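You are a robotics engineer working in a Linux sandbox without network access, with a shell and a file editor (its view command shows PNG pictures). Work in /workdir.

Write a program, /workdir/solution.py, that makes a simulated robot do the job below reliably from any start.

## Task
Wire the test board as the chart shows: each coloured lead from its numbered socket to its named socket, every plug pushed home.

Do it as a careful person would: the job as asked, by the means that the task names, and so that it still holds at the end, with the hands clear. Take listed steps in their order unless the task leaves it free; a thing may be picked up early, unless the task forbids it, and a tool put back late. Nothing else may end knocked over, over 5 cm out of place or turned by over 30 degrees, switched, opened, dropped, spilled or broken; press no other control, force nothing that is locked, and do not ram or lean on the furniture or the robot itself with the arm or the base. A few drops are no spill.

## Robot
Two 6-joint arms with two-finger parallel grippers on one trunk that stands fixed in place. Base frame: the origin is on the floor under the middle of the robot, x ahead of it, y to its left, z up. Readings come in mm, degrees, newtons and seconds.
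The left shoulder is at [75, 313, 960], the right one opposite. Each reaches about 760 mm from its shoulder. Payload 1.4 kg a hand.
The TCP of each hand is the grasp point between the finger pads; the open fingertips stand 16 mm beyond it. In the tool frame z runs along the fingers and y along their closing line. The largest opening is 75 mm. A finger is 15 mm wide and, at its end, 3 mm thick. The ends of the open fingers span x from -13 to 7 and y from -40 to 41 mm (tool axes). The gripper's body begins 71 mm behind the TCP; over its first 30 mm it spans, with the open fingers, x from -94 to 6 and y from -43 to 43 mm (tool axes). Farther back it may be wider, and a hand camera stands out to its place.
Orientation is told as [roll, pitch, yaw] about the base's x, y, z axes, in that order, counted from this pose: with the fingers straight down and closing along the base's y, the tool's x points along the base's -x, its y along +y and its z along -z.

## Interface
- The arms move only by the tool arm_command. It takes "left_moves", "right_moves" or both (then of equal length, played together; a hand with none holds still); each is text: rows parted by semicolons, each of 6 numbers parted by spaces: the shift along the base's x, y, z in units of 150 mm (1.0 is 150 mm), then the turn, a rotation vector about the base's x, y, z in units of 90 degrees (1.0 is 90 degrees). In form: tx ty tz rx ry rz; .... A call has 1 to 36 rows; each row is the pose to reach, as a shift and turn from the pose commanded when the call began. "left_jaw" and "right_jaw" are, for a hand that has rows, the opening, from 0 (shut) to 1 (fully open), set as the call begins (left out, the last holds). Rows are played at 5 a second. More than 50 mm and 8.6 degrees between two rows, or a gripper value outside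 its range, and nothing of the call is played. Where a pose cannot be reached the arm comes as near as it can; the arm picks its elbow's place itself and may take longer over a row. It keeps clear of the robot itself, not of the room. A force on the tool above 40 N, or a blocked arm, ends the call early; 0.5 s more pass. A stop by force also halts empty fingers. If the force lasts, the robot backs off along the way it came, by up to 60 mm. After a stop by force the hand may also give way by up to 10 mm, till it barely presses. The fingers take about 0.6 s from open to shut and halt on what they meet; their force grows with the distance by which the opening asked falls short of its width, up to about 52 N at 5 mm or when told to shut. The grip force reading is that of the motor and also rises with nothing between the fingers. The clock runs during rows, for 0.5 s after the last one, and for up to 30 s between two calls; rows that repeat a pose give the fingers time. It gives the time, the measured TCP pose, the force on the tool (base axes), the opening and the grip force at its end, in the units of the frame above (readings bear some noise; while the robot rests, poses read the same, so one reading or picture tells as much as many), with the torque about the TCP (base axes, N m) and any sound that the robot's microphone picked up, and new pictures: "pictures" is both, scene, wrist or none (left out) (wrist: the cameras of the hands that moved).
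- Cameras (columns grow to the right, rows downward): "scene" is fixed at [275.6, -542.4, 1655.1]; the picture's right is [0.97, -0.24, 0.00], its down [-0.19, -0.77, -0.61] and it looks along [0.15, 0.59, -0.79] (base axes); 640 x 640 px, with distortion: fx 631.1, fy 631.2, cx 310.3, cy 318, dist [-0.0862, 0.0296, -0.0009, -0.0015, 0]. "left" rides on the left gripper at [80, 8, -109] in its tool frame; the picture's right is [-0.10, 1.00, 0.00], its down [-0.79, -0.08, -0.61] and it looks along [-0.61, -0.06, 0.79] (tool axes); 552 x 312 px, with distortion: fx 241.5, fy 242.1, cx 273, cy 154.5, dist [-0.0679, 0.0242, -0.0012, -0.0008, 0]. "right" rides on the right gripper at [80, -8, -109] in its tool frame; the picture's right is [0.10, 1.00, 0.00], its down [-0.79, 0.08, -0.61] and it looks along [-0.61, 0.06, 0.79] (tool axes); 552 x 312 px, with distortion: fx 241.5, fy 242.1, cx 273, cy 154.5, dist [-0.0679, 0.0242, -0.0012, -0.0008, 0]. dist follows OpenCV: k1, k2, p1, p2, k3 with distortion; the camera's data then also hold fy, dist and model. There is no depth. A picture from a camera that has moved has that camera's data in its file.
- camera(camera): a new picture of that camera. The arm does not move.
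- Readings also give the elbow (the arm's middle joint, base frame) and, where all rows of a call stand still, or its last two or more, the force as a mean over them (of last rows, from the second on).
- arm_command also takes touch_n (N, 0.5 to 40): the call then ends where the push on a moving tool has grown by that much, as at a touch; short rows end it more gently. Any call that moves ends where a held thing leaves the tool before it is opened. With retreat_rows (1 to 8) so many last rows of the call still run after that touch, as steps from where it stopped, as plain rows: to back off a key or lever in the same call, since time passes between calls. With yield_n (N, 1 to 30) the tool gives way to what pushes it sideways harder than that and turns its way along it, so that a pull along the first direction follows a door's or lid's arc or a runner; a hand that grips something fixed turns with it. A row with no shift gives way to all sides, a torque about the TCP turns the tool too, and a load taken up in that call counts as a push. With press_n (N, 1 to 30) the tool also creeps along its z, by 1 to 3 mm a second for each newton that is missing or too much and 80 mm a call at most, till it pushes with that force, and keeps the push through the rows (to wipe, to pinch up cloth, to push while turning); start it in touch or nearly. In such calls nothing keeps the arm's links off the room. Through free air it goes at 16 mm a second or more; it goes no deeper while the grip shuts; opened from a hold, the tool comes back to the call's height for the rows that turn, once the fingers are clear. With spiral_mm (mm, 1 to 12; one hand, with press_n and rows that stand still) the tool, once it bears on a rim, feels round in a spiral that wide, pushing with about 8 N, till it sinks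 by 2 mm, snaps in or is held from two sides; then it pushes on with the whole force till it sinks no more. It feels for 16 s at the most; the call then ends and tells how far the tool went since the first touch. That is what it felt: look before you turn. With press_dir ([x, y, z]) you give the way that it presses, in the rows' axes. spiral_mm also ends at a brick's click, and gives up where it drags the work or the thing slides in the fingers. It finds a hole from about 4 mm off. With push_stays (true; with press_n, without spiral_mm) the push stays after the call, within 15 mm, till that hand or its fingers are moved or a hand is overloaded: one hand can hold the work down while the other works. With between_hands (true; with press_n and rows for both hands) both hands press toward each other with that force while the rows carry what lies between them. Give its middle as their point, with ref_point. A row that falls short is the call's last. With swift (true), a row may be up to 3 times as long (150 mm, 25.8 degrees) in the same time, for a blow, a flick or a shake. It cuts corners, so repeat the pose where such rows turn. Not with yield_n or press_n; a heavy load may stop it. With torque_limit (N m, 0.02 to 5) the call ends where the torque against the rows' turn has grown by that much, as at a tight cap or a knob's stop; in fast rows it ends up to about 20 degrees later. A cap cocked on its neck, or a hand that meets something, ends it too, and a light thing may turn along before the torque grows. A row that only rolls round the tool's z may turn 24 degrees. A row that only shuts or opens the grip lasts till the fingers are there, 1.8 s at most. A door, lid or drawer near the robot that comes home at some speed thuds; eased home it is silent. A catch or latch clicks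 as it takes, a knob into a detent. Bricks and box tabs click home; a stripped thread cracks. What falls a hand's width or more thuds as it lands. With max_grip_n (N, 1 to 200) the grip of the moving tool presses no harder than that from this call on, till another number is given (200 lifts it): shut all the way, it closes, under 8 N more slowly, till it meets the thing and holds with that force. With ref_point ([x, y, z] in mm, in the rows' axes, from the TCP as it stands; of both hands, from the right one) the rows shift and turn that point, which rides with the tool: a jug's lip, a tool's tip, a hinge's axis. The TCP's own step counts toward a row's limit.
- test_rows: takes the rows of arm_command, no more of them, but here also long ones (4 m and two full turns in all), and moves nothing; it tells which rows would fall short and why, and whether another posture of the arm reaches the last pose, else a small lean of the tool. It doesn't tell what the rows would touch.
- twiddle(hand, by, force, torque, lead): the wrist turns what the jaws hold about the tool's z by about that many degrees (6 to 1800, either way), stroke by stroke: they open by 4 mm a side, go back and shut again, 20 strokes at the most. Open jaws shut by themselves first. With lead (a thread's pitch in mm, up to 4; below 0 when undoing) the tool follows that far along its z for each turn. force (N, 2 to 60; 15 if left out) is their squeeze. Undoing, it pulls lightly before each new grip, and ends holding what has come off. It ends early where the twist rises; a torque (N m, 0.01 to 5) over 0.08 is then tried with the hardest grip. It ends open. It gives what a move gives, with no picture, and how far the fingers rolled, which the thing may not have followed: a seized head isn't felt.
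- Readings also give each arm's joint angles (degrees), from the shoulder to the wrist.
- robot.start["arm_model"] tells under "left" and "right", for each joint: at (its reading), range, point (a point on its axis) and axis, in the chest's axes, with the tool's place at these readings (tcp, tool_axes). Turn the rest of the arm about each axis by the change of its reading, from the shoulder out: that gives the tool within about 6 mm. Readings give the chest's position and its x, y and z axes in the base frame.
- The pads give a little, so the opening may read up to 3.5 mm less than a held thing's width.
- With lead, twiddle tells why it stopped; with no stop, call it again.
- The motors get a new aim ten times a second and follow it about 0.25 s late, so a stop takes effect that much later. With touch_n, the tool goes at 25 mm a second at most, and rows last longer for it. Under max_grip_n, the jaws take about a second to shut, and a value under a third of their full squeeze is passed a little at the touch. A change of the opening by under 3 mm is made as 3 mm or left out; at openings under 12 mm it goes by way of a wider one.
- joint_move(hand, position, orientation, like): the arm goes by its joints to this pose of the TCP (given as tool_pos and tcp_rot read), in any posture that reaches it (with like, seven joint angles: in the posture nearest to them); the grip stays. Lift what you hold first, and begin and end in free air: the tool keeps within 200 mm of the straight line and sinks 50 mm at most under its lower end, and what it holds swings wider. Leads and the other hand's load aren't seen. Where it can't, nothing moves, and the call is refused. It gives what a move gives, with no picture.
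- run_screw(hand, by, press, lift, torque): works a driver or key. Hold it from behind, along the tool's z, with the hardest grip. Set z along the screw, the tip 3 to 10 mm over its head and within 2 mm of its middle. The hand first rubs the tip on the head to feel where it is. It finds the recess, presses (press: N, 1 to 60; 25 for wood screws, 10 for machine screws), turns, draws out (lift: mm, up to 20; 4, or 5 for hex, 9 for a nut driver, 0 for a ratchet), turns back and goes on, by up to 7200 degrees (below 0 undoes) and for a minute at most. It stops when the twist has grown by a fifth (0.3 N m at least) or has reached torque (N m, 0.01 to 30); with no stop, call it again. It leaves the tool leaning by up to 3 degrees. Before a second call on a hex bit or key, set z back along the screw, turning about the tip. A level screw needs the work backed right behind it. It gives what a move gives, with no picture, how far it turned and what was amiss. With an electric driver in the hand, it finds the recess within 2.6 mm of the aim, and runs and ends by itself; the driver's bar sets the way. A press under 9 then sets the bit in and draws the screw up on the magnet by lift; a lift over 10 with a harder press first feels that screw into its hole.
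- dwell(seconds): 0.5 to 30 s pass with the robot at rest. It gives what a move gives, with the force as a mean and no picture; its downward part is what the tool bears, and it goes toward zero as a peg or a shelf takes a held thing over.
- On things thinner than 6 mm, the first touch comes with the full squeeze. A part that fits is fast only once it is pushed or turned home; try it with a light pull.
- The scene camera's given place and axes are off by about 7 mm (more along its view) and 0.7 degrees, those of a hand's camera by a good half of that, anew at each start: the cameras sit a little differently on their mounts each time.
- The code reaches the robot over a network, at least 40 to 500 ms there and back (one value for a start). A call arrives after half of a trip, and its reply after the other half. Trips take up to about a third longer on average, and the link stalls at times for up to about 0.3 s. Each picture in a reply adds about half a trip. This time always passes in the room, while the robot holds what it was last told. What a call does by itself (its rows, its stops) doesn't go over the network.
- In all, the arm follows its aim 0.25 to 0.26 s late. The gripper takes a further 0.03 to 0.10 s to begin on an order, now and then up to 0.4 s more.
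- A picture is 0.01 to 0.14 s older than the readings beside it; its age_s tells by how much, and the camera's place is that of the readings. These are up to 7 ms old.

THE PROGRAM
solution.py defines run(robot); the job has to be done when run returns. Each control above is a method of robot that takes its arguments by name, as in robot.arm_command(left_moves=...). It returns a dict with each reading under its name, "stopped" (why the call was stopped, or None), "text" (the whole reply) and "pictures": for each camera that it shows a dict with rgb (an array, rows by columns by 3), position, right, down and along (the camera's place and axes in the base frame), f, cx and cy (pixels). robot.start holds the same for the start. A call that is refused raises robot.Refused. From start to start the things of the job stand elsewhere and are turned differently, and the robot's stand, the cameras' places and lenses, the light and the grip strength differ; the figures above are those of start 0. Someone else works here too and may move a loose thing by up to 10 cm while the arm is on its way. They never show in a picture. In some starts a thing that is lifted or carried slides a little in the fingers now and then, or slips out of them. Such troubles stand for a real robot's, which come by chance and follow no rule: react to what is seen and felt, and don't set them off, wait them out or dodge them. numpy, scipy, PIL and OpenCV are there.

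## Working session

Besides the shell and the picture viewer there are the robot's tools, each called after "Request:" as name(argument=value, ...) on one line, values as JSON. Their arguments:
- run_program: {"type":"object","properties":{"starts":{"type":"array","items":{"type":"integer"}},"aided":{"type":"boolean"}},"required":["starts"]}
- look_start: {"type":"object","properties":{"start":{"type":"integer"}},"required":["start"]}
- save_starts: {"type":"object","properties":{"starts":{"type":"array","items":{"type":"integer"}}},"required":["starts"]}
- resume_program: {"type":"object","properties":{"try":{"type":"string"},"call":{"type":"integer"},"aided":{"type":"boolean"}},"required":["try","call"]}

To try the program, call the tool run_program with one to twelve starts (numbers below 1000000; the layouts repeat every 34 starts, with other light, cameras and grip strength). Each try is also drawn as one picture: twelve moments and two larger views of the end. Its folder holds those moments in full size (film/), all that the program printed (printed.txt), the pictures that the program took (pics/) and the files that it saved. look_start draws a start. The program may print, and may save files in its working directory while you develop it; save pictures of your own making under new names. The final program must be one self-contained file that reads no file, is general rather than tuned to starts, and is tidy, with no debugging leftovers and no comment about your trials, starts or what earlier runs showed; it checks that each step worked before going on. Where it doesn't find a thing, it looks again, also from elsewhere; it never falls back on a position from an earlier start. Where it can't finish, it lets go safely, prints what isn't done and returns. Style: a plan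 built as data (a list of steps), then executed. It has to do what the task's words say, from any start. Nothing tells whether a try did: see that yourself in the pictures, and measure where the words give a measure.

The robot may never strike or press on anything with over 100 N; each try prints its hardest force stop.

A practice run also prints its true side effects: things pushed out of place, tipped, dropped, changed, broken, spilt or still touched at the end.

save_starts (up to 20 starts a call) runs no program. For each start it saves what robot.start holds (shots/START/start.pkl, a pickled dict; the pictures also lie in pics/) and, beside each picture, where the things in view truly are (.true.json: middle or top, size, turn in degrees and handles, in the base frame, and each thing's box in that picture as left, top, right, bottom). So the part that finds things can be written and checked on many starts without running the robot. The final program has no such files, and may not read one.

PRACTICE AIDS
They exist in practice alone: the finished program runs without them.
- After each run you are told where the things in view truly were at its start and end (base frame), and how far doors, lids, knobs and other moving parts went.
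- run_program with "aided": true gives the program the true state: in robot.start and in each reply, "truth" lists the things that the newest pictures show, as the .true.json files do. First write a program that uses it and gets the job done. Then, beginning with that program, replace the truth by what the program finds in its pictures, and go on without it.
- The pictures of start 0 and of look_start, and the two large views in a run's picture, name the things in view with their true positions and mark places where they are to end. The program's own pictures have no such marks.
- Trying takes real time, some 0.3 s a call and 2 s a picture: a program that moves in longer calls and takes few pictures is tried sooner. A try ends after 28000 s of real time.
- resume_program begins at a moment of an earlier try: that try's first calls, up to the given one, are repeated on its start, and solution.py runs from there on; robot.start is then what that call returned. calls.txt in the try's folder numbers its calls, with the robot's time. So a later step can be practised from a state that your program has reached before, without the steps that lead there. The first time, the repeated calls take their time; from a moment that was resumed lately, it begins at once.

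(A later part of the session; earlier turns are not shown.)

```bash
cd /workdir && cat src/c_see.py; cat src/dev.py
```

```text
# ---------------------------------------------------------------- colours
# As shares of the white of the board's labels.

COLOURS = {"red": (0.82, 0.28, 0.27), "green": (0.27, 0.64, 0.38), "blue": (0.27, 0.45, 0.80),
           "orange": (0.95, 0.55, 0.25), "purple": (0.53, 0.34, 0.74), "brown": (0.53, 0.35, 0.25),
           "white": (1.0, 1.0, 1.0), "yellow": (1.02, 0.86, 0.26)}


def label_white(view, board):
    """The colours that this picture gives to the white of the number labels."""
    spots = [mouth(Socket(False, index)) * [1, 1, 0] + [NUMBER_LABEL[:, 0].mean(), y, 0]
             for index in range(SOCKETS) for y in (-11, 11)]
    pixels = view.pixels(place(board, spots))
    return view.sample(pixels)[view.shows(pixels)]


def unlike(shades, colour, light=0.45):
    """How far shades are from a colour; brightness counts less than hue."""
    ratio = np.log((shades + 0.05) / np.add(colour, 0.05))
    level = ratio.mean(-1)
    return np.hypot(dist(ratio, level[..., None]) / 0.25, level / light)


# ---------------------------------------------------------------- the chart
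# Its frame: origin in the middle of the card's foot, z up the card, y to its left, x out of its back.

Lead = namedtuple("Lead", "colour numbered named")

CHART_LEAN, CHART_PITCH = 30.0, 50.0
CHART_CARD = ((-5.0, -220.0, 0.0), (150.0, 220.0, 320.0))
CHART_ROWS = ((83.0, 14.5), (231.0, 11.5))  # each row's height on the card, and half that of its squares
CHART_SQUARES = np.array([[(0.0, ((SOCKETS - 1) / 2 - index) * CHART_PITCH, z) for index in range(SOCKETS)]
                          for z, _ in CHART_ROWS])
CHART_PAPER = CHART_SQUARES[:, :, None] + np.array([[0, CHART_PITCH / 2, 0], [0, -CHART_PITCH / 2, 0]])


def chart_model(eye):
    rows = []
    for squares, (_, half) in zip(CHART_SQUARES, CHART_ROWS):
        for middle, side, t in itertools.product(squares, (1, -1), (-8, 8)):
            rows += [np.r_[middle + [0, side * 14.5, t], UP], np.r_[middle + [0, t, side * half], 0, 1, 0]]
    points, along = np.split(np.array(rows), 2, axis=1)
    return Edges(points, along, np.ones((len(eye), len(points))), None)


def read_chart(view, board):
    """The chart's pose, and the colour of each of its squares against its paper (nan where it doesn't show)."""
    feet = place(board, np.stack(np.mgrid[170:380:8, -260:261:8, -15:-14], -1).reshape(-1, 3))
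    found = []
    for yaw in range(-35, 36, 5):
        R = board.R @ rz(yaw) @ ry(CHART_LEAN)
        pixels = view.pixels(feet[:, None, None] + CHART_SQUARES @ R.T)
        beside = view.pixels(feet[:, None, None, None] + CHART_PAPER @ R.T)
        squares, paper = view.sample(pixels), view.sample(beside)
        contrast = dist(paper, squares[..., None, :]).min(-1) - dist(paper[..., 0, :], paper[..., 1, :])
        score = (contrast.clip(-30, 60) * view.shows(pixels) * view.shows(beside).all(-1)).sum((1, 2))
        found += [(score[k], feet[k], R) for k in np.argsort(-score)[:2]]
    _, p, R = max(found, key=lambda item: item[0])
    starts = p + CHART_PITCH * np.arange(-2, 3)[:, None] * R[:, 1]
    p, R, support = fit_poses([view], starts, np.tile(R, (5, 1, 1)), chart_model, Pose(p, R),
                              spread_of([15, 100, 8], 4, R), (6, 5, 4, 3, 2, 2))
    chart = Pose(p[support.argmax()], R[support.argmax()])
    pixels, beside = view.pixels(place(chart, CHART_SQUARES)), view.pixels(place(chart, CHART_PAPER))
    shown = view.shows(pixels) & view.shows(beside).all(-1) & (support.max() > 60)
    return chart, np.where(shown[..., None], view.sample(pixels) / view.sample(beside).mean(2), np.nan)


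def leads_of(squares):
    """The leads that the chart's two rows of coloured squares ask for; None if a square is in doubt."""
    if np.isnan(squares).any():
        return None
    costs = [np.array([unlike(row, colour) for colour in COLOURS.values()]) for row in squares]
    orders = [linear_sum_assignment(cost)[1] for cost in costs]
    if any((cost.argmin(1) != order).any() for cost, order in zip(costs, orders)):
        return None
    return [Lead(colour, Socket(False, int(low)), Socket(True, int(high))) for colour, low, high in zip(COLOURS, *orders)]


# ---------------------------------------------------------------- finding plugs

Plug = namedtuple("Plug", "pose support")

PLUG_MIDDLE = np.array([0.0, 0.0, -12.0])
PLUG_REACHES = (5, 4, 3, 2, 2, 1.5, 1.5)


def spot_plugs(view, plane, half, colour, turns, count):
    """Where a plane shows something like a plug: a coloured body with a black boot.

    The search covers half mm each way along the plane's x and y, with the plug turned by any of
    turns from x. Gives the bodies' middles and the ways that they point.
    """
    cell = 1.5
    flat = np.stack(np.mgrid[-half[0] - 30:half[0] + 30:cell, -half[1] - 30:half[1] + 30:cell, 0:1], -1)[:, :, 0]
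    pixels = view.pixels(place(plane, flat))
    shades, shown = view.sample(pixels) / view.white, view.shows(pixels)
    like = np.float32(np.exp(-unlike(shades, COLOURS[colour]) ** 2 / 2) * shown)
    dark = np.float32(np.clip((0.55 - shades.max(-1)) / 0.3, 0, 1) * shown)
    around = np.stack(np.mgrid[-30:30.1:cell, -30:30.1:cell], -1)
    scores = []
    for turn in turns:
        x, y = np.moveaxis(around @ rz(turn)[:2, :2], -1, 0)
        y = np.abs(y)

        def mean(image, inside):
            return cv2.filter2D(image, -1, np.float32(inside) / inside.sum())

        body = mean(like, (np.abs(x) < 10) & (y < 6)) - 0.6 * mean(like, (np.abs(x) < 14) & (y > 12) & (y < 17))
        boot = mean(dark, (np.abs(x + 16.5) < 3.5) & (y < 3)) - 0.7 * mean(dark, (np.abs(x + 19) < 5) & (y > 8) & (y < 12))
        scores.append(np.maximum(body, 0) * (np.maximum(boot, 0) + 0.1))
    scores = np.array(scores)
    best, which = scores.max(0), scores.argmax(0)
    rows, columns = np.nonzero((best == cv2.dilate(best, np.ones((11, 11)))) & (best > 0.015))
    return [(place(plane, flat[i, j]), plane.R @ rz(turns[which[i, j]])[:, 0])
            for i, j in sorted(zip(rows, columns), key=lambda at: -best[at])[:count]]


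def plug_at(middle, tip, wide):
    """The pose of a plug from its body's middle, the way its tip points and about that of its wide side."""
    narrow = unit(np.cross(tip, wide))
    R = np.c_[np.cross(narrow, tip), narrow, tip]
    return Pose(middle - R @ PLUG_MIDDLE, R)


def fit_plug(views, starts, spread, reaches=PLUG_REACHES):
    """The best fit of a plug from several starting poses, each with this spread."""
    p, R = np.array([pose.p for pose in starts]), np.array([pose.R for pose in starts])
    p, R, support = fit_poses(views, p, R, plug_model, Pose(p, R), spread, reaches)
    best = support.argmax()
    return Plug(Pose(p[best], R[best]), support[best])


def plug_shades(view, plug):
    """The colours of a plug's body, on the face that the camera sees best, of its boot and of its tip; nan if hidden."""
    eye = (view.pose.p - plug.p) @ plug.R
    out = np.eye(3)[np.abs(eye[:2]).argmax()]
    across, face = np.cross(out, UP), out * np.sign(eye)
    shades = []
    for offset, half, heights in ((face * BODY[1], 3, (-7, -12, -17)), (face * 3, 1, (-27, -28.5, -30)),
                                  (face * TIP[1], 1.5, (3.5, 5, 6.5))):
        points = np.array([offset + t * across + z * UP for t in (-half, 0, half) for z in heights])
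        pixels = view.pixels(place(plug, points))
        shown = view.shows(pixels) & ~(box_hides(eye, points, BODY[0] - 1, BODY[1] + 1) & (half < 3))
        shades.append(np.median(view.sample(pixels)[shown], 0) / view.white if shown.sum() > 4 else np.full(3, np.nan))
    return shades


def looks_like(view, plug, colour, ground=None):
    """Whether what shows of a plug at this pose has the right colours."""
    body, boot, end = plug_shades(view, plug)
    rivals = COLOURS if ground is None else {**COLOURS, "ground": ground}
    return (unlike(body, COLOURS[colour]) < 1.2 and min(rivals, key=lambda name: unlike(body, rivals[name])) == colour
            and not boot.min() > 0.5 * body.min() + 0.15 and not unlike(end, COLOURS["white"]) > 1.5)


def lying_plugs(view, colour, middle, half, z, rough=False):
    """The plugs of one colour that lie about a place on ground of height z, the clearest first."""
    plugs = []
    for spot, tip in spot_plugs(view, Pose(np.r_[middle[:2], z + 9], np.eye(3)), half, colour, range(0, 360, 15), 5):
        starts = [plug_at(spot - 2 * UP + step * tip, rz(turn) @ tip, np.cross(UP, tip))
                  for step in (-4, 0, 4) for turn in (-10, 10)]
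        plug = fit_plug([view], starts, spread_of([6, 6, 6], 15) if rough else spread_of([5, 5, 1.5], [5, 5, 12]))
        around = view.pixels(spot + np.array([rz(turn) @ [32, 0, -9] for turn in range(0, 360, 20)]))
        if (plug.support > 38 and looks_like(view, plug.pose, colour, np.median(view.sample(around), 0) / view.white)
                and all(dist(plug.pose.p, other.pose.p) > 10 for other in plugs)):
            plugs.append(plug)
    return sorted(plugs, key=lambda plug: -plug.support)


def crossing(eyes, points, guess):
    """Where the lines from eyes through points come nearest to each other; the guess settles what they leave open."""
    across = [np.eye(3) - np.outer(way, way) for way in unit(np.subtract(points, eyes))]
    return np.linalg.solve(sum(across) + 0.002 * np.eye(3), sum(a @ eye for a, eye in zip(across, eyes)) + 0.002 * guess)


def sight_axes(view, point):
    """Axes for a plane that faces the camera at a point: x downward, z along the line of sight."""
    way = unit(point - view.pose.p)
    level = unit(np.cross(way, -UP))
    return np.c_[np.cross(level, way), level, way]


def hanging_plug(view, colour, middle, half):
    """The plug that hangs within about half mm of a place; None if there is none. Its distance and roll are rough."""
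    axes = sight_axes(view, middle)
    plugs = [fit_plug([view], [plug_at(spot, upright(tip, spot - view.pose.p), rz(roll)[:, 0]) for roll in range(0, 180, 30)],
                      spread_of([4, 4, 8], 8, axes), (6, 5, 4, 3, 2, 2, 1.5, 1.5))
             for spot, tip in spot_plugs(view, Pose(middle, axes), (half, half), colour, range(-90, 91, 10), 3)]
    return max((plug for plug in plugs if plug.support > 42), key=lambda plug: plug.support, default=None)


def upright(way, sight):
    """Of the directions that look like way along a line of sight, the one that points most nearly down."""
    normal = unit(np.cross(sight, way))
    return unit(unit(-UP + normal * normal[2]) + 0.3 * way)


def roll_misfit(view, middle, rolls):
    """How badly the run of shades across a plug's body and tip suits each of these turns about its axis."""
    tip, sight = rolls[0, :, 2], middle - view.pose.p
    across = unit(np.cross(tip, sight))
    x = np.arange(-13.0, 13.1, 0.3)
    slope = abs(unit(sight) @ tip)
    total = 0.0
    for half, radius, heights, worth in ((BODY[1], 0.9, (9 - 12 * slope) * np.linspace(-1, 1, 15), 1.0),
                                         (TIP[1], 0.3, np.linspace(15.5, 19, 5), 0.6)):
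        reach = x[np.abs(x) < dist(half) + 2.5]
        profile = view.sample(view.pixels(middle + heights[:, None, None] * tip + reach[:, None] * across)).mean(0)
        corners = (half - radius) * [(1, 1, 0), (1, -1, 0), (-1, -1, 0), (-1, 1, 0)] @ np.swapaxes(rolls, 1, 2)
        depth = corners @ unit(sight)
        seen = corners @ across / (1 + depth / dist(sight))
        inner = np.take_along_axis(seen, depth.argmin(1)[:, None], 1)[:, 0] * (1 + radius / dist(half))
        edges = np.stack([seen.min(1) - radius, inner, seen.max(1) + radius], -1)
        shift, scale, blur = np.array(list(itertools.product(np.arange(-1.2, 1.3, 0.15), (0.985, 1.0, 1.015), (0.4, 0.6, 0.85)))).T[..., None, None]
        steps = ndtr((reach - (edges[:, None, :, None] * scale + shift)) / blur)
        basis = -np.diff(steps, axis=-2, prepend=1, append=0)
        alike = np.outer([0, 1, -1, 0], [0, 1, -1, 0]) * 0.3 + 1e-3 * np.eye(4)
        pull = basis @ profile
        error = (profile ** 2).sum() - (pull * np.linalg.solve(basis @ np.swapaxes(basis, -1, -2) + alike, pull)).sum((-1, -2))
        total = total + worth * np.log(error.min(1) / len(reach) + 4)
    return total


def plug_from(views, plugs, wide, sureness):
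    """The pose of a plug that was found in pictures from different sides, and how sure its roll is.

    wide is the way that its wider side is thought to run, with that sureness.
    """
    eyes, middles = np.array([view.pose.p for view in views]), np.array([place(plug, PLUG_MIDDLE) for plug in plugs])
    middle = crossing(eyes, middles, middles[-1])
    sights = unit(middles - eyes)
    normals = unit(np.cross(sights, [plug.R[:, 2] for plug in plugs]))
    tip = unit(np.linalg.solve(normals.T @ normals + 0.005 * np.eye(3), plugs[-1].R[:, 2]))
    angles = np.arange(0, 180, 3)
    rolls = np.array([plug_at(middle, tip, wide).R @ rz(angle) for angle in angles])
    seen = [point + sight * ((middle - point) @ sight) for point, sight in zip(middles, sights)]
    misfit = sureness * np.sin(np.radians(angles)) ** 2 + sum(roll_misfit(*pair, rolls) for pair in zip(views, seen))
    best = misfit.argmin()
    return plug_at(seen[-1], tip, rolls[best, :, 0]), misfit[np.abs(wrap(angles - angles[best], 180)) > 45].min() - misfit[best]


def plug_near(view, guess, colour, doubt, depth=None, turn=3.0):
    """The plug within about doubt of a guess, or None. It lies at the guess's height, unless a doubt in depth is given."""
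    axes = sight_axes(view, guess.p) if depth else np.eye(3)
    steps = np.linspace(-doubt, doubt, 2 * int(np.ceil(doubt / 3.5)) + 1)
    p = guess.p + np.array(list(itertools.product(steps, steps, (0,)))) @ axes.T
    R = np.tile(guess.R, (len(p), 1, 1))
    p, R, support = fit_poses([view], p, R, plug_model, Pose(p, R), spread_of([3, 3, depth or 1], turn, axes), PLUG_REACHES)
    for k in np.argsort(-support)[:8]:
        body, boot, _ = plug_shades(view, Pose(p[k], R[k]))
        if support[k] > 20 and unlike(body, COLOURS[colour], 0.8) < 1.8 and not boot.min() > 0.5 * body.max() + 0.1:
            return Plug(Pose(p[k], R[k]), support[k])
    return None


def held_plug(view, tool, held, across=0.4, along=2.0, slant=1.5):
    """Where the plug sits in the fingers, from about where it sat; the numbers tell how unsure that is."""
    guess = compose(tool, held)
    closing = tool.R[:, 1]
    axes = np.c_[closing, np.cross(guess.R[:, 2], closing), guess.R[:, 2]]
    steps, turns = (np.linspace(-1.3, 1.3, 2 * int(doubt / size) + 3) * doubt for doubt, size in ((along, 2), (slant, 5)))
    p, R = (np.array(part) for part in zip(*((guess.p + step * axes[:, 2], rotmat(np.radians(turn) * closing) @ guess.R)
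                                             for step in steps for turn in turns)))
    p, R, support = fit_poses([view], p, R, plug_model, guess, spread_of([0.7, across, along], [slant, 1.5, 1.5], axes), PLUG_REACHES)
    best = support.argmax()
    return Plug(compose(inverse(tool), Pose(p[best], R[best])), support[best])


# ---- development hooks (not in the final file)
import pickle, time
def fmt(x):
    if isinstance(x,Pose): return str(np.round(x.p,1).tolist())+str(np.round(np.degrees(rotvec(x.R)),1).tolist())
    if isinstance(x,np.ndarray): return np.round(x,1).tolist()
    if isinstance(x,(float,np.floating)): return round(float(x),2)
    return x
def log(*a):
    with open('log.txt','a') as f: print(*[fmt(x) for x in a],file=f)
def rpy(R): return Rotation.from_matrix(R@DOWN).as_euler('xyz',degrees=True)
_play,_look=Arms.play,Arms.look
_n=[0]
def play(s,paths,opening=None,**o):
    ok=_play(s,paths,opening,**o); r=s.readings
    for h in paths:
        log('  mv',h[0],'t',r['t'],s.pose(h).p,rpy(s.pose(h).R),'err',s.pose(h).p-paths[h][-1].p,'F',r.get(h+'_mean force',r[h+'_contact_force']),'w',s.width(h),(r['stopped'] or '')[:90],[l[:150] for l in r['text'].split('\n') if not l.startswith(('left_','right_','t:','chest')) and 'joints allow' not in l and 'stopped' not in l] or '')
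    r.pop('left_mean force',None); r.pop('right_mean force',None)
    return ok
def look(s,h):
    v=_look(s,h); _n[0]+=1; v.n=_n[0]
    pickle.dump(dict(s.readings,hand=h,white=v.white,cam=tuple(v.pose),tools={k:tuple(s.pose(k)) for k in HANDS}),open('v%03d.pkl'%_n[0],'wb'))
    log('  look',h[0],_n[0],[(t['name'],t['centre'],t['yaw'],t['tilt']) for t in s.readings.get('truth',[]) if 'plug' in t['name'] and t['centre'][2]>765 and abs(t['centre'][2]-788.4)>1] or '')
    return v
Arms.play,Arms.look=play,look
def spy(name,show):
    f=globals()[name]
    def g(*a,**k):
        t=time.process_time(); r=f(*a,**k); log(name,'%.1fs'%(time.process_time()-t),*show(r,*a)); return r
    globals()[name]=g
spy('seek_board',lambda r,*a:r)
spy('calibrate',lambda r,arms,s:(r,s[-1].hand,arms.arm[s[-1].hand].offset,arms.arm[s[-1].hand].mount.p,'res',np.array([dist(compose(compose(arms.arm[x.hand].true(x.read),arms.arm[x.hand].mount),x.board).p,r.p) for x in s])))
def restore(robot,f):
    b,arm,sent=pickle.load(open('/workdir/runs/'+f,'rb')); a=Arms(robot)
    for h in HANDS:
        vars(a.arm[h]).update(arm[h]); a.arm[h].mount=Pose(*arm[h]['mount']); a.arm[h].seen_mount=Pose(*arm[h]['seen_mount']); a.sent[h]=Pose(*sent[h])
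    return a,Pose(*b)
def store(a,b,f='state.pkl'):
    pickle.dump((tuple(b),{h:vars(a.arm[h])|{k:tuple(getattr(a.arm[h],k)) for k in ('mount','seen_mount')} for h in HANDS},{h:tuple(a.sent[h]) for h in HANDS}),open(f,'wb'))
def tru(v,colour):
    return [(t['centre'],t['yaw'],t['tilt']) for t in getattr(v,'truth',[]) if t['name']==colour+' plug']
def desc(p): return (place(p,PLUG_MIDDLE),'wide',round(wrap(heading(p.R[:,0]),180)),'lean',round(np.degrees(np.arccos(-p.R[2,2]))))
spy('hanging_plug',lambda r,view,colour,middle,half:('exp',middle)+((r.support,place(r.pose,PLUG_MIDDLE)) if r else ('NONE',)))
spy('plug_from',lambda r,v,p,wide,s:desc(r[0])+('sure',r[1],'prior',round(wrap(heading(wide),180)),s))
spy('plug_near',lambda r,v,g,*a:(r.support,'d',r.pose.p-g.p,'turn',angle_of(r.pose.R@g.R.T))+desc(r.pose) if r else ('NONE',))
spy('plan_pick',lambda r,job,hand,plugs,part:(hand,part)+((r[0].p,r[1:]) if r else ('NONE',)))
spy('meeting',lambda r,job,taker,*a:sum([(h,r[h].p,rpy(r[h].R),job.arms.arm[h].room(r[h])) for h in HANDS],())+('margin',job.arms.margin(r,dict(hands=40))))
spy('lying_plugs',lambda r,v,c,*a:(c,[(int(p.support),place(p.pose,PLUG_MIDDLE).round().tolist(),round(heading(p.pose.R[:,2]))) for p in r]))
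spy('held_plug',lambda r,v,tool,*a:(r.support,r.pose.p,'slant',slant_of(r.pose),'lean',np.degrees(np.arccos(-(tool.R@r.pose.R)[2,2])),'centre',place(compose(tool,r.pose),[0,0,-11.5])))
spy('read_chart',lambda r,*a:(r[0],np.isnan(r[1][...,0]).sum()))
def pack(x):
    if isinstance(x,Pose): return ('Pose',x.p,x.R)
    if isinstance(x,Socket): return ('Socket',*x)
    if isinstance(x,Lead): return ('Lead',x.colour,pack(x.numbered),pack(x.named))
    if isinstance(x,(View,Arm,Job)): return (type(x).__name__,{k:pack(v) for k,v in vars(x).items() if k!='arms'})
    if isinstance(x,dict): return {k:pack(v) for k,v in x.items()}
    if isinstance(x,(list,set,tuple)): return (type(x).__name__,[pack(v) for v in x])
    return x
def unpack(x):
    if isinstance(x,dict): return {k:unpack(v) for k,v in x.items()}
    if not isinstance(x,tuple): return x
    if x[0] in('Pose','Socket','Lead'): return globals()[x[0]](*[unpack(v) for v in x[1:]])
    if x[0] in('list','set','tuple'): return dict(list=list,set=set,tuple=tuple)[x[0]](unpack(v) for v in x[1])
    o=object.__new__(globals()[x[0]]); vars(o).update(unpack(x[1])); return o
_calls=[0]
class Counted:
    def __init__(s,r): s.r=r; s.start=r.start; s.Refused=r.Refused
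    def __getattr__(s,k):
        def f(**a): _calls[0]+=1; return getattr(s.r,k)(**a)
        return f
def keep(job,name=''):
    a=job.arms; log('KEEP',name,'call',_calls[0],'real',time.strftime('%H:%M:%S'),'t',a.readings['t'],job.grips)
    pickle.dump(pack([job,a.arm,a.sent,a.boxes,_calls[0],_n[0]]),open('job%04d.pkl'%_calls[0],'wb'))
def again(robot,run,call):
    a=Arms(Counted(robot)); job,a.arm,a.sent,a.boxes,_calls[0],_n[0]=unpack(pickle.load(open('/workdir/runs/%s/job%04d.pkl'%(run,call),'rb'))); job.arms=a; a.slack=job.slack
    return job
spy('tip_from',lambda r,*a:(r,))
def guarded(f):
    def run(robot):
        try: f(robot)
        except Exception as e:
            import traceback; log('FAILED',traceback.format_exc()[-700:])
    return run
def stepped(name):
    f=globals()[name]
    def g(job,lead,hand):
        keep(job,'%s %s %s'%(name,lead.colour,hand))
        try: return f(job,lead,hand)
        except Failed as e:
            import traceback; log('STEPFAIL',name,lead.colour,e,[x.name for x in traceback.extract_tb(e.__traceback__)[1:]]); raise
    globals()[name]=g
for n in 'pick_up give_to_helper catch plug_in take_from_helper pull_out'.split(): stepped(n)
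spy('seen_in',lambda r,job,v,c,s:(c,tuple(s),r and r[1]))
spy('put_down',lambda r,job,h:(h,))
spy('clear_socket',lambda r,*a:())
spy('fit_board',lambda r,v,g,*a:(r[1],'d',r[0].p-g.p) if a==(2.0,) else ('[]',))
_run=run
def finish(job):
    for h in HANDS: withdraw(job,h)
    log('END',[(l.colour,len(job.ends_in(l))) for l in job.leads],'t',job.arms.readings['t'],time.strftime('%H:%M:%S'))
def overview(job):
    h='left' if job.board.p[1]>0 else 'right'
    job.arms.travel({h:aimed_at(place(job.board,[50,0,30]),pointing(0,25),300)},board=30); job.arms.look(h); job.arms.travel(HOME)
_execute=execute
def execute(job,plan):
    _execute(job,plan); keep(job,'end'); finish(job); overview(job)
def resume(robot,run,call):
    job=again(robot,run,call); execute(job,make_plan(job))
run=guarded(lambda robot:_run(Counted(robot)))
```

```bash
cd /workdir && cat src/b_fit.py src/e_survey.py
```

```text
# ---------------------------------------------------------------- fitting models to edges

Edges = namedtuple("Edges", "points along weight bright")


def box_hides(eye, points, low, high):
    """Whether a box lies between the eye and the points (all in the box's frame)."""
    way = eye - points
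    way = np.where(np.abs(way) < 1e-6, 1e-6, way)
    a, b = (np.asarray(low) - points) / way, (np.asarray(high) - points) / way
    enter, leave = np.minimum(a, b).max(-1), np.maximum(a, b).min(-1)
    return (leave > np.maximum(enter, 0)) & (enter < 1)


def trace_edges(view, points, along, reach, bright=None):
    """Seeks the picture's edge across each model edge.

    Gives the offset in pixels, its strength, the strength right on the model's edge, and how
    the offset follows a move of the point. With bright (a step toward the brighter side), only
    edges of that sense count.
    """
    at = view.pixels(points)
    tangent = unit(view.pixels(points + 0.3 * along) - at)
    normal = tangent[..., ::-1] * [1, -1]
    slope = np.stack([((view.pixels(points + 0.3 * axis) - at) * normal).sum(-1) / 0.3 for axis in np.eye(3)], -1)
    pace = max(0.5, reach / 8)
    count = int(np.ceil(reach / pace)) + 1
    offsets = np.arange(-count, count + 1) * pace
    line = at[..., None, :] + normal[..., None, :] * offsets[:, None]
    colour = sum(view.sample(line + k * tangent[..., None, :]) for k in (-1.2, 0.0, 1.2)) / 3
    change = colour[..., 2:, :] - colour[..., :-2, :]
    strength = np.sqrt((change ** 2).sum(-1))
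    if bright is not None:
        sense = np.sign((slope * bright).sum(-1))[..., None]
        strength = strength * (change.sum(-1) * sense >= 0)
    offsets = offsets[1:-1]
    best = (np.sqrt(strength) * (1 - 0.4 * (offsets / offsets[-1]) ** 2)).argmax(-1).clip(1, len(offsets) - 2)
    before, peak, after = (np.take_along_axis(strength, best[..., None] + k, -1)[..., 0] for k in (-1, 0, 1))
    offset = offsets[best] + pace * np.clip(0.5 * (before - after) / np.minimum(before - 2 * peak + after, -1e-3), -1, 1)
    seen = view.inside(at, 2)
    return offset, peak * seen, strength[..., count - 1] * seen, slope


def fit_poses(views, p, R, model, prior, spread, reaches):
    """Refines many poses of a model at once.

    model(eye) gives the edges that show from eye, in the model's frame. The poses are drawn
    toward prior, whose spread is a 6 by 6 matrix (mm and radians). Gives places, axes and
    each pose's support in the pictures.
    """
    precision = np.linalg.inv(spread)
    for reach in reaches:
        away = np.c_[p - prior.p, rotvec(R @ np.swapaxes(prior.R, -1, -2))]
        normal, pull = np.tile(precision, (len(p), 1, 1)), -away @ precision
        support = -0.5 * np.einsum("hi,ij,hj->h", away, precision, away)
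        for view in views:
            edges = model(np.einsum("hji,hj->hi", R, view.pose.p - p))
            turned = [None if v is None else v @ np.swapaxes(R, 1, 2) for v in (edges.points, edges.along, edges.bright)]
            points = turned[0] + p[:, None]
            offset, strength, on_edge, slope = trace_edges(view, points, turned[1], reach, turned[2])
            weight = edges.weight * (view.sample(view.pixels(points), view.covered) == 0)
            support += (weight * (np.log1p(on_edge / 6) - 0.6)).sum(1)
            scale = max(0.4, reach / 3)
            weight = weight * strength ** 2 / (strength ** 2 + 64) / (scale ** 2 + offset ** 2)
            jacobian = np.concatenate([slope, np.cross(turned[0], slope)], -1)
            normal += np.einsum("hn,hni,hnj->hij", weight, jacobian, jacobian)
            pull += np.einsum("hn,hni->hi", weight * offset, jacobian)
        step = np.linalg.solve(normal, pull[..., None])[..., 0]
        p, R = p + step[:, :3], rotmat(step[:, 3:]) @ R
    return p, R, support


def spread_of(mm, degrees, axes=np.eye(3)):
    """The spread of a pose, from standard deviations along and about the given axes."""
    frame = np.kron(np.eye(2), axes)
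    return frame @ np.diag(np.r_[np.ones(3) * mm, np.radians(np.ones(3) * degrees)] ** 2) @ frame.T


# ---------------------------------------------------------------- the hand in its own camera
# Points on the open finger at +y, in the tool's frame.

FINGER_OUTSIDE = np.array([(4.5, 40.9, 14.5), (4.5, 45.3, -9.5), (4.5, 62.0, -50.0)])
FINGER_INSIDE = np.array([(-8.5, 37.5, 11.5), (-15.5, 37.5, 0.5), (-26.5, 37.5, -14.5), (-40.5, 37.5, -36.5)])
FINGER_END = np.array([4.5, 39.2, 15.8])
OPEN = 75.0


def hand_mask(view, tool, width):
    """The pixels that the camera's own gripper covers."""
    tip = np.r_[FINGER_OUTSIDE[:2], FINGER_INSIDE[:2], [FINGER_END, (4.5, 37.5, 15.8)]]
    root = np.r_[FINGER_OUTSIDE[1:], FINGER_INSIDE[1:], [(4.5, 63, -70), (-58, 37.5, -55)]]
    parts = [(part - [0, (OPEN - width) / 2, 0]) * [1, s, 1] for part in (tip, root) for s in (1, -1)]
    parts.append(np.array(list(itertools.product((4.5,), (-20 - width * 0.6, 20 + width * 0.6), (-60, -125)))))
    mask = np.zeros(view.rgb.shape[:2], np.uint8)
    for part in parts:
        cv2.fillConvexPoly(mask, cv2.convexHull(view.pixels(place(tool, part)).round().astype(np.int32)), 1)
    return cv2.dilate(mask, np.ones((3, 3), np.uint8))


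def fit_mount(pictures, mount):
    """The camera's true pose on its tool, from the outline of the open fingers."""
    rows = []
    for s in (1, -1):
        for line, out in ((FINGER_OUTSIDE * [1, s, 1], s), (FINGER_INSIDE * [1, s, 1], -s)):
            rows += [np.r_[a + t * (b - a), unit(b - a), 0, out, 0]
                     for a, b in zip(line, line[1:]) for t in np.linspace(0.15, 0.85, 6)]
        rows += [np.r_[FINGER_END * [1, s, 1], 0, 1, 0, UP]] * 4
    points, along, bright = np.split(np.array(rows), 3, axis=1)
    starts = mount.p + np.array(list(itertools.product((-5.0, 0.0, 5.0), repeat=3)))
    p, R, support = fit_poses([View(picture, mount) for picture in pictures], starts, np.tile(np.eye(3), (27, 1, 1)),
                              lambda eye: Edges(points - mount.p, along, np.ones((len(eye), len(points))), bright),
                              Pose(mount.p, np.eye(3)), spread_of(4, 0.2), (8, 6, 4, 3, 2, 1.5, 1.5))
    best = support.argmax()
    return compose(inverse(Pose(p[best] - R[best] @ mount.p, R[best])), mount)


# ---------------------------------------------------------------- the board
# Its frame: origin on the wood under the middle of the numbered row, x toward the named row, y along the rows.

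SOCKETS = 8
PITCH, NAMED_X, SOCKET_Z, BOARD_Z = 42.0, 95.0, 22.0, TABLE_Z + 15
BAR = np.array([[-14.0, -167.0, 0.0], [14.0, 167.0, SOCKET_Z]])
BLOCK = np.array([[-12.0, -13.0, 0.0], [12.0, 13.0, SOCKET_Z]])
WOOD = np.array([[-54.0, -179.0], [163.0, 179.0]])
NUMBER_LABEL = np.array([[-41.0, -15.0], [-19.0, 15.0]])
NAME_LABEL = np.array([[57.0, -20.0], [73.0, 20.0]])
HOLE = np.array([[-4.35, -6.0], [4.35, 6.0]])

Socket = namedtuple("Socket", "named index")


def mouth(socket):
    """The middle of a socket's opening, in the board's frame."""
    return np.array([NAMED_X * socket.named, ((SOCKETS - 1) / 2 - socket.index) * PITCH, SOCKET_Z])


def board_edges():
    rows = []

    def outline(corners, z, inside_bright, sides, count):
        (x0, y0), (x1, y1) = corners[0][:2], corners[1][:2]
        for t in (np.arange(count) + 0.7) / (count + 0.4):
            x, y = x0 + t * (x1 - x0), y0 + t * (y1 - y0)
            for side, point, inward in (("f", (x0, y), (1, 0)), ("b", (x1, y), (-1, 0)),
                                        ("r", (x, y0), (0, 1)), ("l", (x, y1), (0, -1))):
                if side in sides:
                    rows.append([*point, z, inward[1], inward[0], 0, *np.multiply(inward, inside_bright), 0])

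    for index in range(SOCKETS):
        near, far = mouth(Socket(False, index))[:2], mouth(Socket(True, index))[:2]
        outline(NUMBER_LABEL + near, 0, 1, "fbrl", 4)
        outline(NAME_LABEL + near, 0, 1, "fb", 4)
        outline(HOLE + far, SOCKET_Z, -1, "fbrl", 3)
        outline(BLOCK[:, :2] + far, SOCKET_Z, 1, "brl", 3)
    outline(BAR, 0, -1, "f", 24)
    outline(BAR, SOCKET_Z, -1, "b", 24)
    outline(BAR, SOCKET_Z, -1, "rl", 4)
    return np.split(np.array(rows, float), 3, axis=1)


BOARD_EDGES = board_edges()


def board_model(eye):
    points, along, bright = BOARD_EDGES
    boxes = [BAR] + [BLOCK + mouth(Socket(True, index)) * [1, 1, 0] for index in range(SOCKETS)]
    hidden = np.any([box_hides(eye[:, None], points, low + 0.6, high - 0.6) for low, high in boxes], 0)
    return Edges(points, along, 1.0 - hidden, bright)


def fit_board(view, guess, doubt=4.0):
    """The board as this picture shows it, from a guess good to about doubt, and its support."""
    steps = (-1.5, 0, 1.5)
    starts = guess.p + doubt * np.array(list(itertools.product(steps, steps, (0,))))
    p, R, support = fit_poses([view], starts, np.tile(guess.R, (len(starts), 1, 1)), board_model, guess,
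                              spread_of(2 * doubt, doubt / 2), (7, 6, 5, 4, 3, 2, 1.5, 1.5))
    best = support.argmax()
    return Pose(p[best], R[best]), support[best]


def seek_board(view):
    """Finds the board anywhere on the table, by its blue bar and white labels on brown wood.

    The camera may look some degrees off its readings, so several leans of it are tried.
    """
    warmth = np.log((view.rgb[..., 0] + 8) / (view.rgb[..., 2] + 8))
    warmth = np.clip(warmth - np.median(warmth[view.covered == 0]), -0.5, 0.5) * (view.covered == 0)
    cell, half = 4.0, np.array([112.0, 200.0])
    around = np.stack(np.mgrid[-half[0]:half[0]:cell, -half[1]:half[1]:cell], -1)
    kernels = {}
    for yaw in range(-18, 19, 3):
        x, y = np.moveaxis(around @ rz(yaw)[:2, :2], -1, 0)
        on_wood = (x > WOOD[0, 0]) & (np.abs(y) < WOOD[1, 1])
        label = (x > NUMBER_LABEL[0, 0]) & (x < NUMBER_LABEL[1, 0]) & (np.abs(wrap(y - PITCH / 2, PITCH)) < NUMBER_LABEL[1, 1])
        label |= (x > NAME_LABEL[0, 0]) & (x < NAME_LABEL[1, 0])
        low = on_wood * ((x < BAR[0, 0] - 2) | ((x > 42) & (x < 80))) - 2.0 * label * (np.abs(y) < 168)
        kernels[yaw] = (low.astype(np.float32), -np.float32((np.abs(x) < BAR[1, 0]) & (np.abs(y) < BAR[1, 1])))
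    ground = np.stack(np.mgrid[120:780:cell, -480:600:cell], -1)
    found = []
    for a, b in itertools.product(range(-8, 9, 4), repeat=2):
        lean = Pose(view.pose.p - rx(a) @ ry(b) @ view.pose.p, rx(a) @ ry(b))
        flats = []
        for z in (BOARD_Z, BOARD_Z + SOCKET_Z):
            pixels = view.pixels(place(lean, np.dstack([ground, np.full(ground.shape[:2], z)])))
            flats.append(np.float32(view.sample(pixels, np.float32(warmth)) * view.inside(pixels)))
        for yaw, pair in kernels.items():
            score = sum(cv2.matchTemplate(flat, kernel, cv2.TM_CCORR) for flat, kernel in zip(flats, pair))
            i, j = np.unravel_index(score.argmax(), score.shape)
            found.append((score[i, j], compose(lean, Pose(np.r_[ground[i, j] + half, BOARD_Z], rz(yaw)))))
    found.sort(key=lambda item: -item[0])
    best = max((fit_board(view, guess, 6.0) for _, guess in found[:6]), key=lambda item: item[1])[0]
    return max((fit_board(view, shifted(best, k * PITCH * best.R[:, 1])) for k in range(-3, 4)), key=lambda item: item[1])


# ---------------------------------------------------------------- the plug
# Its frame: origin in the middle of the body's shoulder, z toward the tip, x along the body's wider side.

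BODY = np.array([[-8.0, -7.0, -24.0], [8.0, 7.0, 0.0]])
TIP = np.array([[-5.25, -3.75, 0.0], [5.25, 3.75, 8.5]])
TIP_END = np.array([3.6, 2.9, 10.0])
ROUNDING, BOOT_END, BOOT_RADII = 1.2, -33.0, (4.5, 2.9)


def plug_edges():
    """Rows of point, direction, the normals of the two faces that meet there, and the rounding."""
    rows = []

    def edge(a, b, first, second, count, radius=0.0):
        first, second = unit(first), unit(second)
        for t in (np.arange(count) + 0.8) / (count + 0.6):
            rows.append(np.r_[a + t * (b - a) - radius * (first + second), unit(b - a), first, second, radius])

    for sx, sy in itertools.product((1, -1), repeat=2):
        for (low, high), count, radius in ((BODY, 6, ROUNDING), (TIP, 3, 0.0)):
            corner = high * [sx, sy, 0]
            edge(corner + UP * low[2], corner + UP * high[2], (sx, 0, 0), (0, sy, 0), count, radius)
    for axis, sign in itertools.product((0, 1), (1, -1)):
        out, across = sign * np.eye(3)[axis], np.eye(3)[1 - axis]
        for half, z, first, second, radius in ((BODY[1], BODY[0, 2], out, -UP, ROUNDING), (BODY[1], 0, out, UP, ROUNDING),
                                               (TIP[1], 0, out, out, 0.0), (TIP[1], TIP[1, 2], out, out + UP, 0.0),
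                                               (TIP_END, TIP_END[2], out + UP, UP, 0.0)):
            middle, span = out * half[axis] + UP * z, across * half[1 - axis]
            edge(middle - span, middle + span, first, second, 4 if radius else 3, radius)
    return np.split(np.array(rows), [3, 6, 9, 12], axis=1)


PLUG_EDGES = plug_edges()


def plug_model(eye):
    points, along, first, second, radius = PLUG_EDGES
    way = unit(eye[:, None] - points)
    facing = np.stack([(way * first).sum(-1), (way * second).sum(-1)])
    front, outline = facing.max(0), facing.min(0) < 0
    inner = 0.4 * np.clip(facing.min(0) / 0.2 - 1, 0, 1)
    weight = np.clip(front / 0.1, 0, 1) * np.where(outline | (first == second).all(1), 1.0, inner)
    grazing = unit(np.cross(way, along))
    grazing *= np.sign((grazing * (first + second)).sum(-1, keepdims=True))
    points = points + radius * np.where(outline[..., None], grazing, unit(first + second))
    sideways, toward = unit(np.cross(eye, UP))[:, None], unit(eye * [1, 1, 0])[:, None]
    t, sign = np.array([0.25, 0.55, 0.85] * 2)[:, None], np.repeat([1, -1], 3)[:, None]
    slant = sideways * sign * (BOOT_RADII[1] - BOOT_RADII[0]) + UP * (BOOT_END - BODY[0, 2])
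    boot = sideways * sign * BOOT_RADII[0] + UP * BODY[0, 2] + t * slant
    points = np.concatenate([points, boot, toward * BOOT_RADII[1] + UP * BOOT_END], 1)
    along = np.concatenate([np.broadcast_to(along, way.shape), unit(slant), sideways], 1)
    weight = np.c_[weight, np.ones((len(eye), len(t))), np.full(len(eye), 2.0)]
    for (low, high), margin in ((BODY, 0.7), (TIP, 0.3)):
        weight = weight * ~box_hides(eye[:, None], points, low + margin, high - margin)
    return Edges(points, along, weight, None)


# ---------------------------------------------------------------- finding the board and the arms' errors

Sighting = namedtuple("Sighting", "hand read board")  # a tool reading, and the board in that camera's frame

GOOD_BOARD = 250.0
HOME = {hand: Pose(np.array([280.0, 430.0 * SIDE[hand], 1000.0]), pointing(0, 0)) for hand in HANDS}
FLEX = np.array([0.0, 0.2, 0.6, 1.0, 1.0, 0.5])


def calibrate(arms, sightings):
    """Sets the arms' errors so that all sightings agree on one level board, and gives that board."""
    doubt = np.r_[0.5, 0.5, 0.6, 4, 4, 4, 0.6, 0.8, 0.8, 0.8, 0.3, 0.3, 0.3]
    mounts = {hand: arms.arm[hand].seen_mount for hand in HANDS if arms.arm[hand].seen_mount}
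    middle = [NAMED_X / 2, 0, SOCKET_Z / 2]

    def apply(x):
        for (hand, mount), y in zip(mounts.items(), x[3:].reshape(len(mounts), -1) * doubt):
            arm = arms.arm[hand]
            arm.offset, arm.flex = y[:6], FLEX * (1 + y[6])
            arm.mount = Pose(mount.p + y[7:10], rotmat(np.radians(y[10:])) @ mount.R)
        return Pose(np.array([x[0], x[1], BOARD_Z]), rz(x[2]))

    def misfit(x):
        board, rows = apply(x), [x[3:], [x[2] / 5]]
        for hand, read, seen in sightings:
            seen = compose(compose(arms.arm[hand].true(read), arms.arm[hand].mount), seen)
            rows += [place(seen, middle) - place(board, middle), np.degrees(rotvec(seen.R @ board.R.T)) * 4]
        return np.concatenate(rows)

    start = np.r_[450.0, 50.0, 0.0, np.zeros(len(mounts) * len(doubt))]
    return apply(least_squares(misfit, least_squares(misfit, start).x, loss="soft_l1", f_scale=2.0).x)


def aimed_at(target, R, distance, lead=0.3):
    """The tool pose whose camera has the target just clear of its fingertips."""
    return Pose(target - R @ (np.array([80.0, 0.0, -109.0]) + distance * unit([-lead, 0, 1])), R)


def survey(arms):
    """Shows the board to each hand's camera from several postures; gives the board."""
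    sightings, board = [], None
    arms.travel(HOME)
    for hand in HANDS:
        s, whites = SIDE[hand], []
        places = [(330, 100 * s), (300, 20 * s), (380, 180 * s)]
        if board is not None:
            places.insert(0, (np.clip(board.p[0] - 110, 270, 380), s * np.clip(s * board.p[1] + 30, -40, 200)))
        for x, y in places:
            arms.travel(*arms.best([{hand: Pose(np.array([x, y, 1010.0]), pointing(-10 * s, tilt))}] for tilt in range(5, 45, 4)))
            view = arms.look(hand)
            seen, support = seek_board(view)
            if support > GOOD_BOARD:
                break
        else:
            raise Failed("the board was not found")
        for posture in (None, (0, 35, 240), (-45, 42, 260), (25, 15, 250), (-60, 10, 280), (0, 40, 200)):
            if posture:
                yaw, tilt, distance = posture
                arms.travel(*arms.best([{hand: aimed_at(place(board, [50, s * y, 10]), pointing(s * yaw * k, tilt + more), distance)}]
                                       for k in (1, 0.5, 0, -1) for more in (0, 10, 20) for y in (0, 40, 80, 120)))
                view = arms.look(hand)
                seen, support = fit_board(view, board, 6.0)
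            if support > GOOD_BOARD:
                sightings.append(Sighting(hand, arms.read(hand), compose(inverse(view.pose), seen)))
                board = calibrate(arms, sightings)
                whites += list(label_white(view, seen))
        arms.arm[hand].white = np.median(whites, 0)
        arms.travel({hand: HOME[hand]})
    return board


def study_chart(arms, board):
    """Looks at the chart until all its squares have been read; gives its pose and the leads that it asks for."""
    chart = Pose(place(board, [260, 0, -15]), board.R @ ry(CHART_LEAN))
    first = "left" if board.p[1] > 0 else "right"
    for hand in (first, OTHER[first]):
        for yaw, distance, lead in ((0, 520, 0.38), (0, 560, 0.34), (-15, 520, 0.38), (15, 520, 0.42), (0, 460, 0.36)):
            target, facing = place(chart, [0, 0, 160]), heading(chart.R[:, 0]) + yaw
            arms.travel(*arms.best([{hand: aimed_at(target, pointing(facing - SIDE[hand] * turn, tilt), distance - less, lead)}]
                                   for less in (0, 50, 100) for turn in (0, 10, 20, 30) for tilt in (48, 40, 56)))
            seen, squares = read_chart(arms.look(hand), board)
            if np.isfinite(squares[..., 0]).sum() > SOCKETS:
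                chart = seen
            leads = leads_of(squares)
            if leads:
                arms.travel({hand: HOME[hand]})
                return chart, leads
        arms.travel({hand: HOME[hand]})
    raise Failed("the chart could not be read")


def look_down(arms, hand, target, distance):
    """A picture of a place on the table, from as steeply above as the arm can."""
    toward = heading(target - shoulder(hand))
    arms.travel(*arms.best([{hand: aimed_at(target, pointing(toward + turn, tilt), distance)}]
                           for tilt in range(-10, 60, 5) for turn in (0, 30, -30, 90, -90)))
    return arms.look(hand)
```

```bash
cd /workdir && cat fails.py T.py dry.py S K; ls runs | tail -8; grep -c hanging_plug runs/030*/log.txt; grep -c 'hanging_plug.*NONE' runs/030*/log.txt
```

```text
# fails.py regex runs...: sheet of the looks before log lines that match
exec(open('T.py').read())
import re
pat=sys.argv[1]; items=[]
for run in sys.argv[4:]:
    n=None; step=''; last=None
    for l in open(f'runs/{run}/log.txt'):
        if l.startswith('KEEP'): step=' '.join(l.split()[1:3])
        if l.startswith('  look'): n=int(l.split()[2])
        if re.search(pat,l) and re.search(sys.argv[2],step): items.append((run,n,step))
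print(len(items))
cap=int(sys.argv[3]); sel=[]; seen={}
for it in items:
    k=(it[0],it[2]); seen[k]=seen.get(k,0)+1
    if seen[k]<=cap: sel.append(it)
sel=sel[:16]; print(sel)
sheet([draw(load(f'runs/{r}/v{n:03d}.pkl'),k=1,box=(96,20,456,270),text=s) for r,n,s in sel],4)
# offline helpers
import glob,pickle,time,sys,os
exec(''.join(open(f).read() for f in sorted(glob.glob('/workdir/src/[a-z]_*.py'))))
np.set_printoptions(precision=1,suppress=True,linewidth=170)
def rpy(R): return Rotation.from_matrix(R@DOWN).as_euler('xyz',degrees=True)
def load(f,h=None):
    d=pickle.load(open(f,'rb')); h=h or d.get('hand') or list(d['pictures'])[0]; pc=d['pictures'][h]
    cam=Pose(*d['cam']) if 'cam' in d else Pose(np.array(pc['position']),np.array([pc['right'],pc['down'],pc['along']]).T)
    v=View(pc,cam,d.get('white')); v.d=d; v.hand=h; v.name=f.split('/')[-2]+'/'+f.split('/')[-1][:-4]
    v.tool=Pose(*d['tools'][h]) if 'tools' in d else Pose(np.array(d[h+'_tool_pos']),Rotation.from_euler('xyz',d[h+'_tcp_rot'],degrees=True).as_matrix()@DOWN); v.width=d[h+'_gripper_width']
    v.covered=hand_mask(v,v.tool,v.width); return v
def draw(v,items=(),k=1.5,box=None,mask=False,text='',gain=1):
    im=np.clip(v.rgb[...,::-1]*gain,0,255).astype(np.uint8)
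    x0,y0,x1,y1=box or (0,0,552,312)
    im=cv2.copyMakeBorder(im,200,200,200,200,0)[y0+200:y1+200,x0+200:x1+200]
    im=cv2.resize(im,None,fx=k,fy=k,interpolation=cv2.INTER_CUBIC)
    def P(u): return tuple(int(round(a)) for a in (np.array(u)-[x0,y0]+.5)*k-.5)
    if mask:
        for c in cv2.findContours(v.covered,cv2.RETR_LIST,cv2.CHAIN_APPROX_SIMPLE)[0]: cv2.polylines(im,[np.array([P(u[0]) for u in c])],True,(0,255,255))
    for it in items:
        if isinstance(it,tuple) and len(it)==2 and callable(it[0]):
            m,ps=it; e=m((ps.R.T@(v.pose.p-ps.p))[None]); pts=e.points[0] if e.points.ndim==3 else e.points
            for u in v.pixels(place(ps,pts[e.weight[0]>.2])): cv2.circle(im,P(u),1,(255,0,255) if m is board_model else (0,255,0),-1)
        else:
            for u in v.pixels(np.atleast_2d(it)): cv2.circle(im,P(u),3,(255,255,0),1)
    im=np.ascontiguousarray(im[::-1,::-1]); cv2.putText(im,v.name+' '+text,(2,12),0,.42,(255,0,255),1); return im
def sheet(ims,cols,out='/workdir/v/m1.png'):
    ims=list(ims); ims+=[ims[0]*0]*(-len(ims)%cols); cv2.imwrite(out,np.vstack([np.hstack(ims[i:i+cols]) for i in range(0,len(ims),cols)]))
def board_of(run): return Pose(*pickle.load(open(f'runs/{run}/state.pkl','rb'))[0])
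def whites(run):
    W={}
    for h,n in(('left',6),('right',12)):
        v=load(f'runs/{run}/v{n-2:03d}.pkl'); W[h]=np.median(label_white(v,fit_board(v,board_of(run),6)[0]),0)
    return W
def whites(run):
    b=board_of(run); V=[load(f'runs/{run}/v{n:03d}.pkl') for n in (3,4,5,6,9,10,11,12)]
    return {h:np.median(np.concatenate([label_white(v,fit_board(v,b,6)[0]) for v in V if v.hand==h]),0) for h in HANDS}
exec(open('/workdir/src/dev.py').read().split('def pack(x)')[1].join(['def pack(x)','']).split('_calls=')[0])
class Fake:
    def __init__(s,d): s.start=d
def job_of(run,call,look=None):
    f=sorted(glob.glob(f'/workdir/runs/{run}/v*.pkl'))[0]
    a=Arms(Fake(pickle.load(open(f,'rb')))); job,a.arm,a.sent,a.boxes,_,_=unpack(pickle.load(open('/workdir/runs/%s/job%04d.pkl'%(run,call),'rb'))); job.arms=a; a.slack=job.slack
    return job
# kinematic dry run of the mid-air and plugging steps on all boards
exec(open('T.py').read())
import traceback
B=np.load('boards.npy'); J0=job_of('028_start0',88)
G=globals()
def read(s,h): return s.sent[h] if hasattr(s,'sent') else HOME[h]
Arms.read=read
LOW=[]
def play(s,paths,opening=None,**o):
    for h,p in paths.items():
        if min(s.arm[h].room(x) for x in p)<0: raise Failed('row out of reach %s %s'%(h,joints(h,p[-1])[0]))
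        s.sent[h]=s.arm[h].command(p[-1])
        if opening and h in opening: s.readings[h+'_gripper_width']=opening[h] or 15.2
    s.readings['text']='snap'; s.t+=len(p)/5+.8
    return True
Arms.play=play; Arms.look=lambda s,h:None; Arms.settle=lambda s,h,g,*a:s.move({h:g})
Job.watch=lambda s,h,**k:None; Job.board_in=lambda s,v:s.board
G['plug_near']=lambda v,g,*a:Plug(g,50)
def find_hanging(job,hand,colour,guess,sure,half,yaw):
    m=place(guess,PLUG_MIDDLE); y=face_hanging(job,hand,m,yaw+SIDE[hand]*np.array([40,-40,28,-28,55,-55]),55+half)
    face_hanging(job,hand,m,[yaw+t for t in (0,10,-10,20,-20,35,-35) if abs(wrap(yaw+t-y))>24],60); return guess,6
def feel_for_opening(job,hand,board,hole,span):
    job.move({hand:tool_for(board,hole-3*UP,job.holds[hand])}); p=pressing(hand,shifted(job.arms.aim(hand),-10*UP),-28*UP)
    LOW.append((round(job.arms.arm[hand].room(p)),round(job.arms.margin({hand:p},dict(board=200,table=200))))); return True
check_socket=lambda *a:None
rng=np.random.default_rng(1)
for k in [int(a) for a in sys.argv[1:]]:
    out=[]; t0=time.process_time()
    for lead in J0.leads:
        a=Arms(Fake({'left_gripper_width':30,'right_gripper_width':30,'left_contact_force':[0,0,0],'right_contact_force':[0,0,0]})); a.t=0
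        for h in HANDS: a.arm[h].offset=rng.normal(0,1,6)*[.5,.5,.5,3,3,3]; a.sent[h]=a.arm[h].command(HOME[h])
        job=Job(a); job.set_board(Pose(np.r_[B[k][:2]+[-6,7],755],np.eye(3))); job.set_chart(Pose(place(job.board,[235,0,-15]),ry(30))); job.lead=lead
        h=plugging_hand(job,lead); o=OTHER[h]; LOW.clear()
        job.grips[o]='front'; job.holds[o]=squared(compose(hold_by('front',-65,4.5),Pose(np.zeros(3),rz(180)))) if rng.random()<.5 else HOLDS['front']; a.readings[o+'_gripper_width']=15
        try:
            for f in (catch,plug_in,take_from_helper,plug_in): f(job,lead,h)
            a.travel(HOME); out.append('%s%s%s'%(lead.colour[:2],h[0].upper(),'' if np.min(LOW)>0 else LOW))
        except Failed as e: out.append('%s%s FAIL %s %s'%(lead.colour[:2],h[0].upper(),e,[x.name for x in traceback.extract_tb(e.__traceback__)[1:]]))
    print(k,B[k][:2],' '.join(out),'%.0fs'%(time.process_time()-t0),flush=True)
#!/bin/bash
# S run [n]: step summary of a run
grep -E '^(KEEP|STEPFAIL|END|FAILED)' /workdir/runs/$1/log.txt | awk '/^KEEP/{ if($3!=c){printf "\n%s(%s):",$3,substr($4,1,1); c=$3}; printf " %s@%s",substr($2,1,4),$6; next} /^STEPFAIL/{gsub(/[][\047,]/,""); n=NF; printf "!%s<%s>",$n=="move"?$(n-1)".move":$n,substr($4" "$5" "$6" "$7,1,14); next} {print}' | cut -c1-${2:-420}
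#!/bin/bash
# K run call [tail n] [regex] [width]: the log of the step that began at that call
awk -v c=$2 '/^KEEP/{on=($6==c)} on' /workdir/runs/$1/log.txt | grep -v '\[\]$' | grep -vE '^ *(~|\^|File|Traceback|raise|$)' | grep -E "${4:-.}" | tail -n ${3:-30} | sed -E 's/\.0([],) ])/\1/g; s/, / /g; s/ plug.//g; s/[()\x27]//g; s/^ +//; s/ +$//; s/ [0-9.]+s / /; s/ t [0-9.]+ / /' | cut -c1-${5:-170}
028_start11
028_start2
028_start30
029_start0
030_start0
030_start2
030_start30
030_start4
runs/030_start0/log.txt:157
runs/030_start2/log.txt:191
runs/030_start30/log.txt:222
runs/030_start4/log.txt:277
runs/030_start0/log.txt:43
runs/030_start2/log.txt:10
runs/030_start30/log.txt:9
runs/030_start4/log.txt:17
```

```bash
cd /workdir && python3 fails.py 'hanging_plug.*NONE' . 2 030_start0 030_start2 030_start30 030_start4 | cut -c1-600
```

```text
79
[('030_start0', 170, 'catch red'), ('030_start0', 171, 'catch red'), ('030_start0', 207, 'catch brown'), ('030_start0', 223, 'catch brown'), ('030_start0', 277, 'catch orange'), ('030_start0', 297, 'catch white'), ('030_start0', 300, 'catch white'), ('030_start0', 438, 'catch purple'), ('030_start0', 443, 'catch purple'), ('030_start2', 274, 'catch brown'), ('030_start2', 375, 'catch white'), ('030_start2', 376, 'catch white'), ('030_start30', 277, 'catch brown'), ('030_start30', 278, 'catch brown'), ('030_start30', 398, 'catch white'), ('030_start30', 399, 'catch white')]
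```

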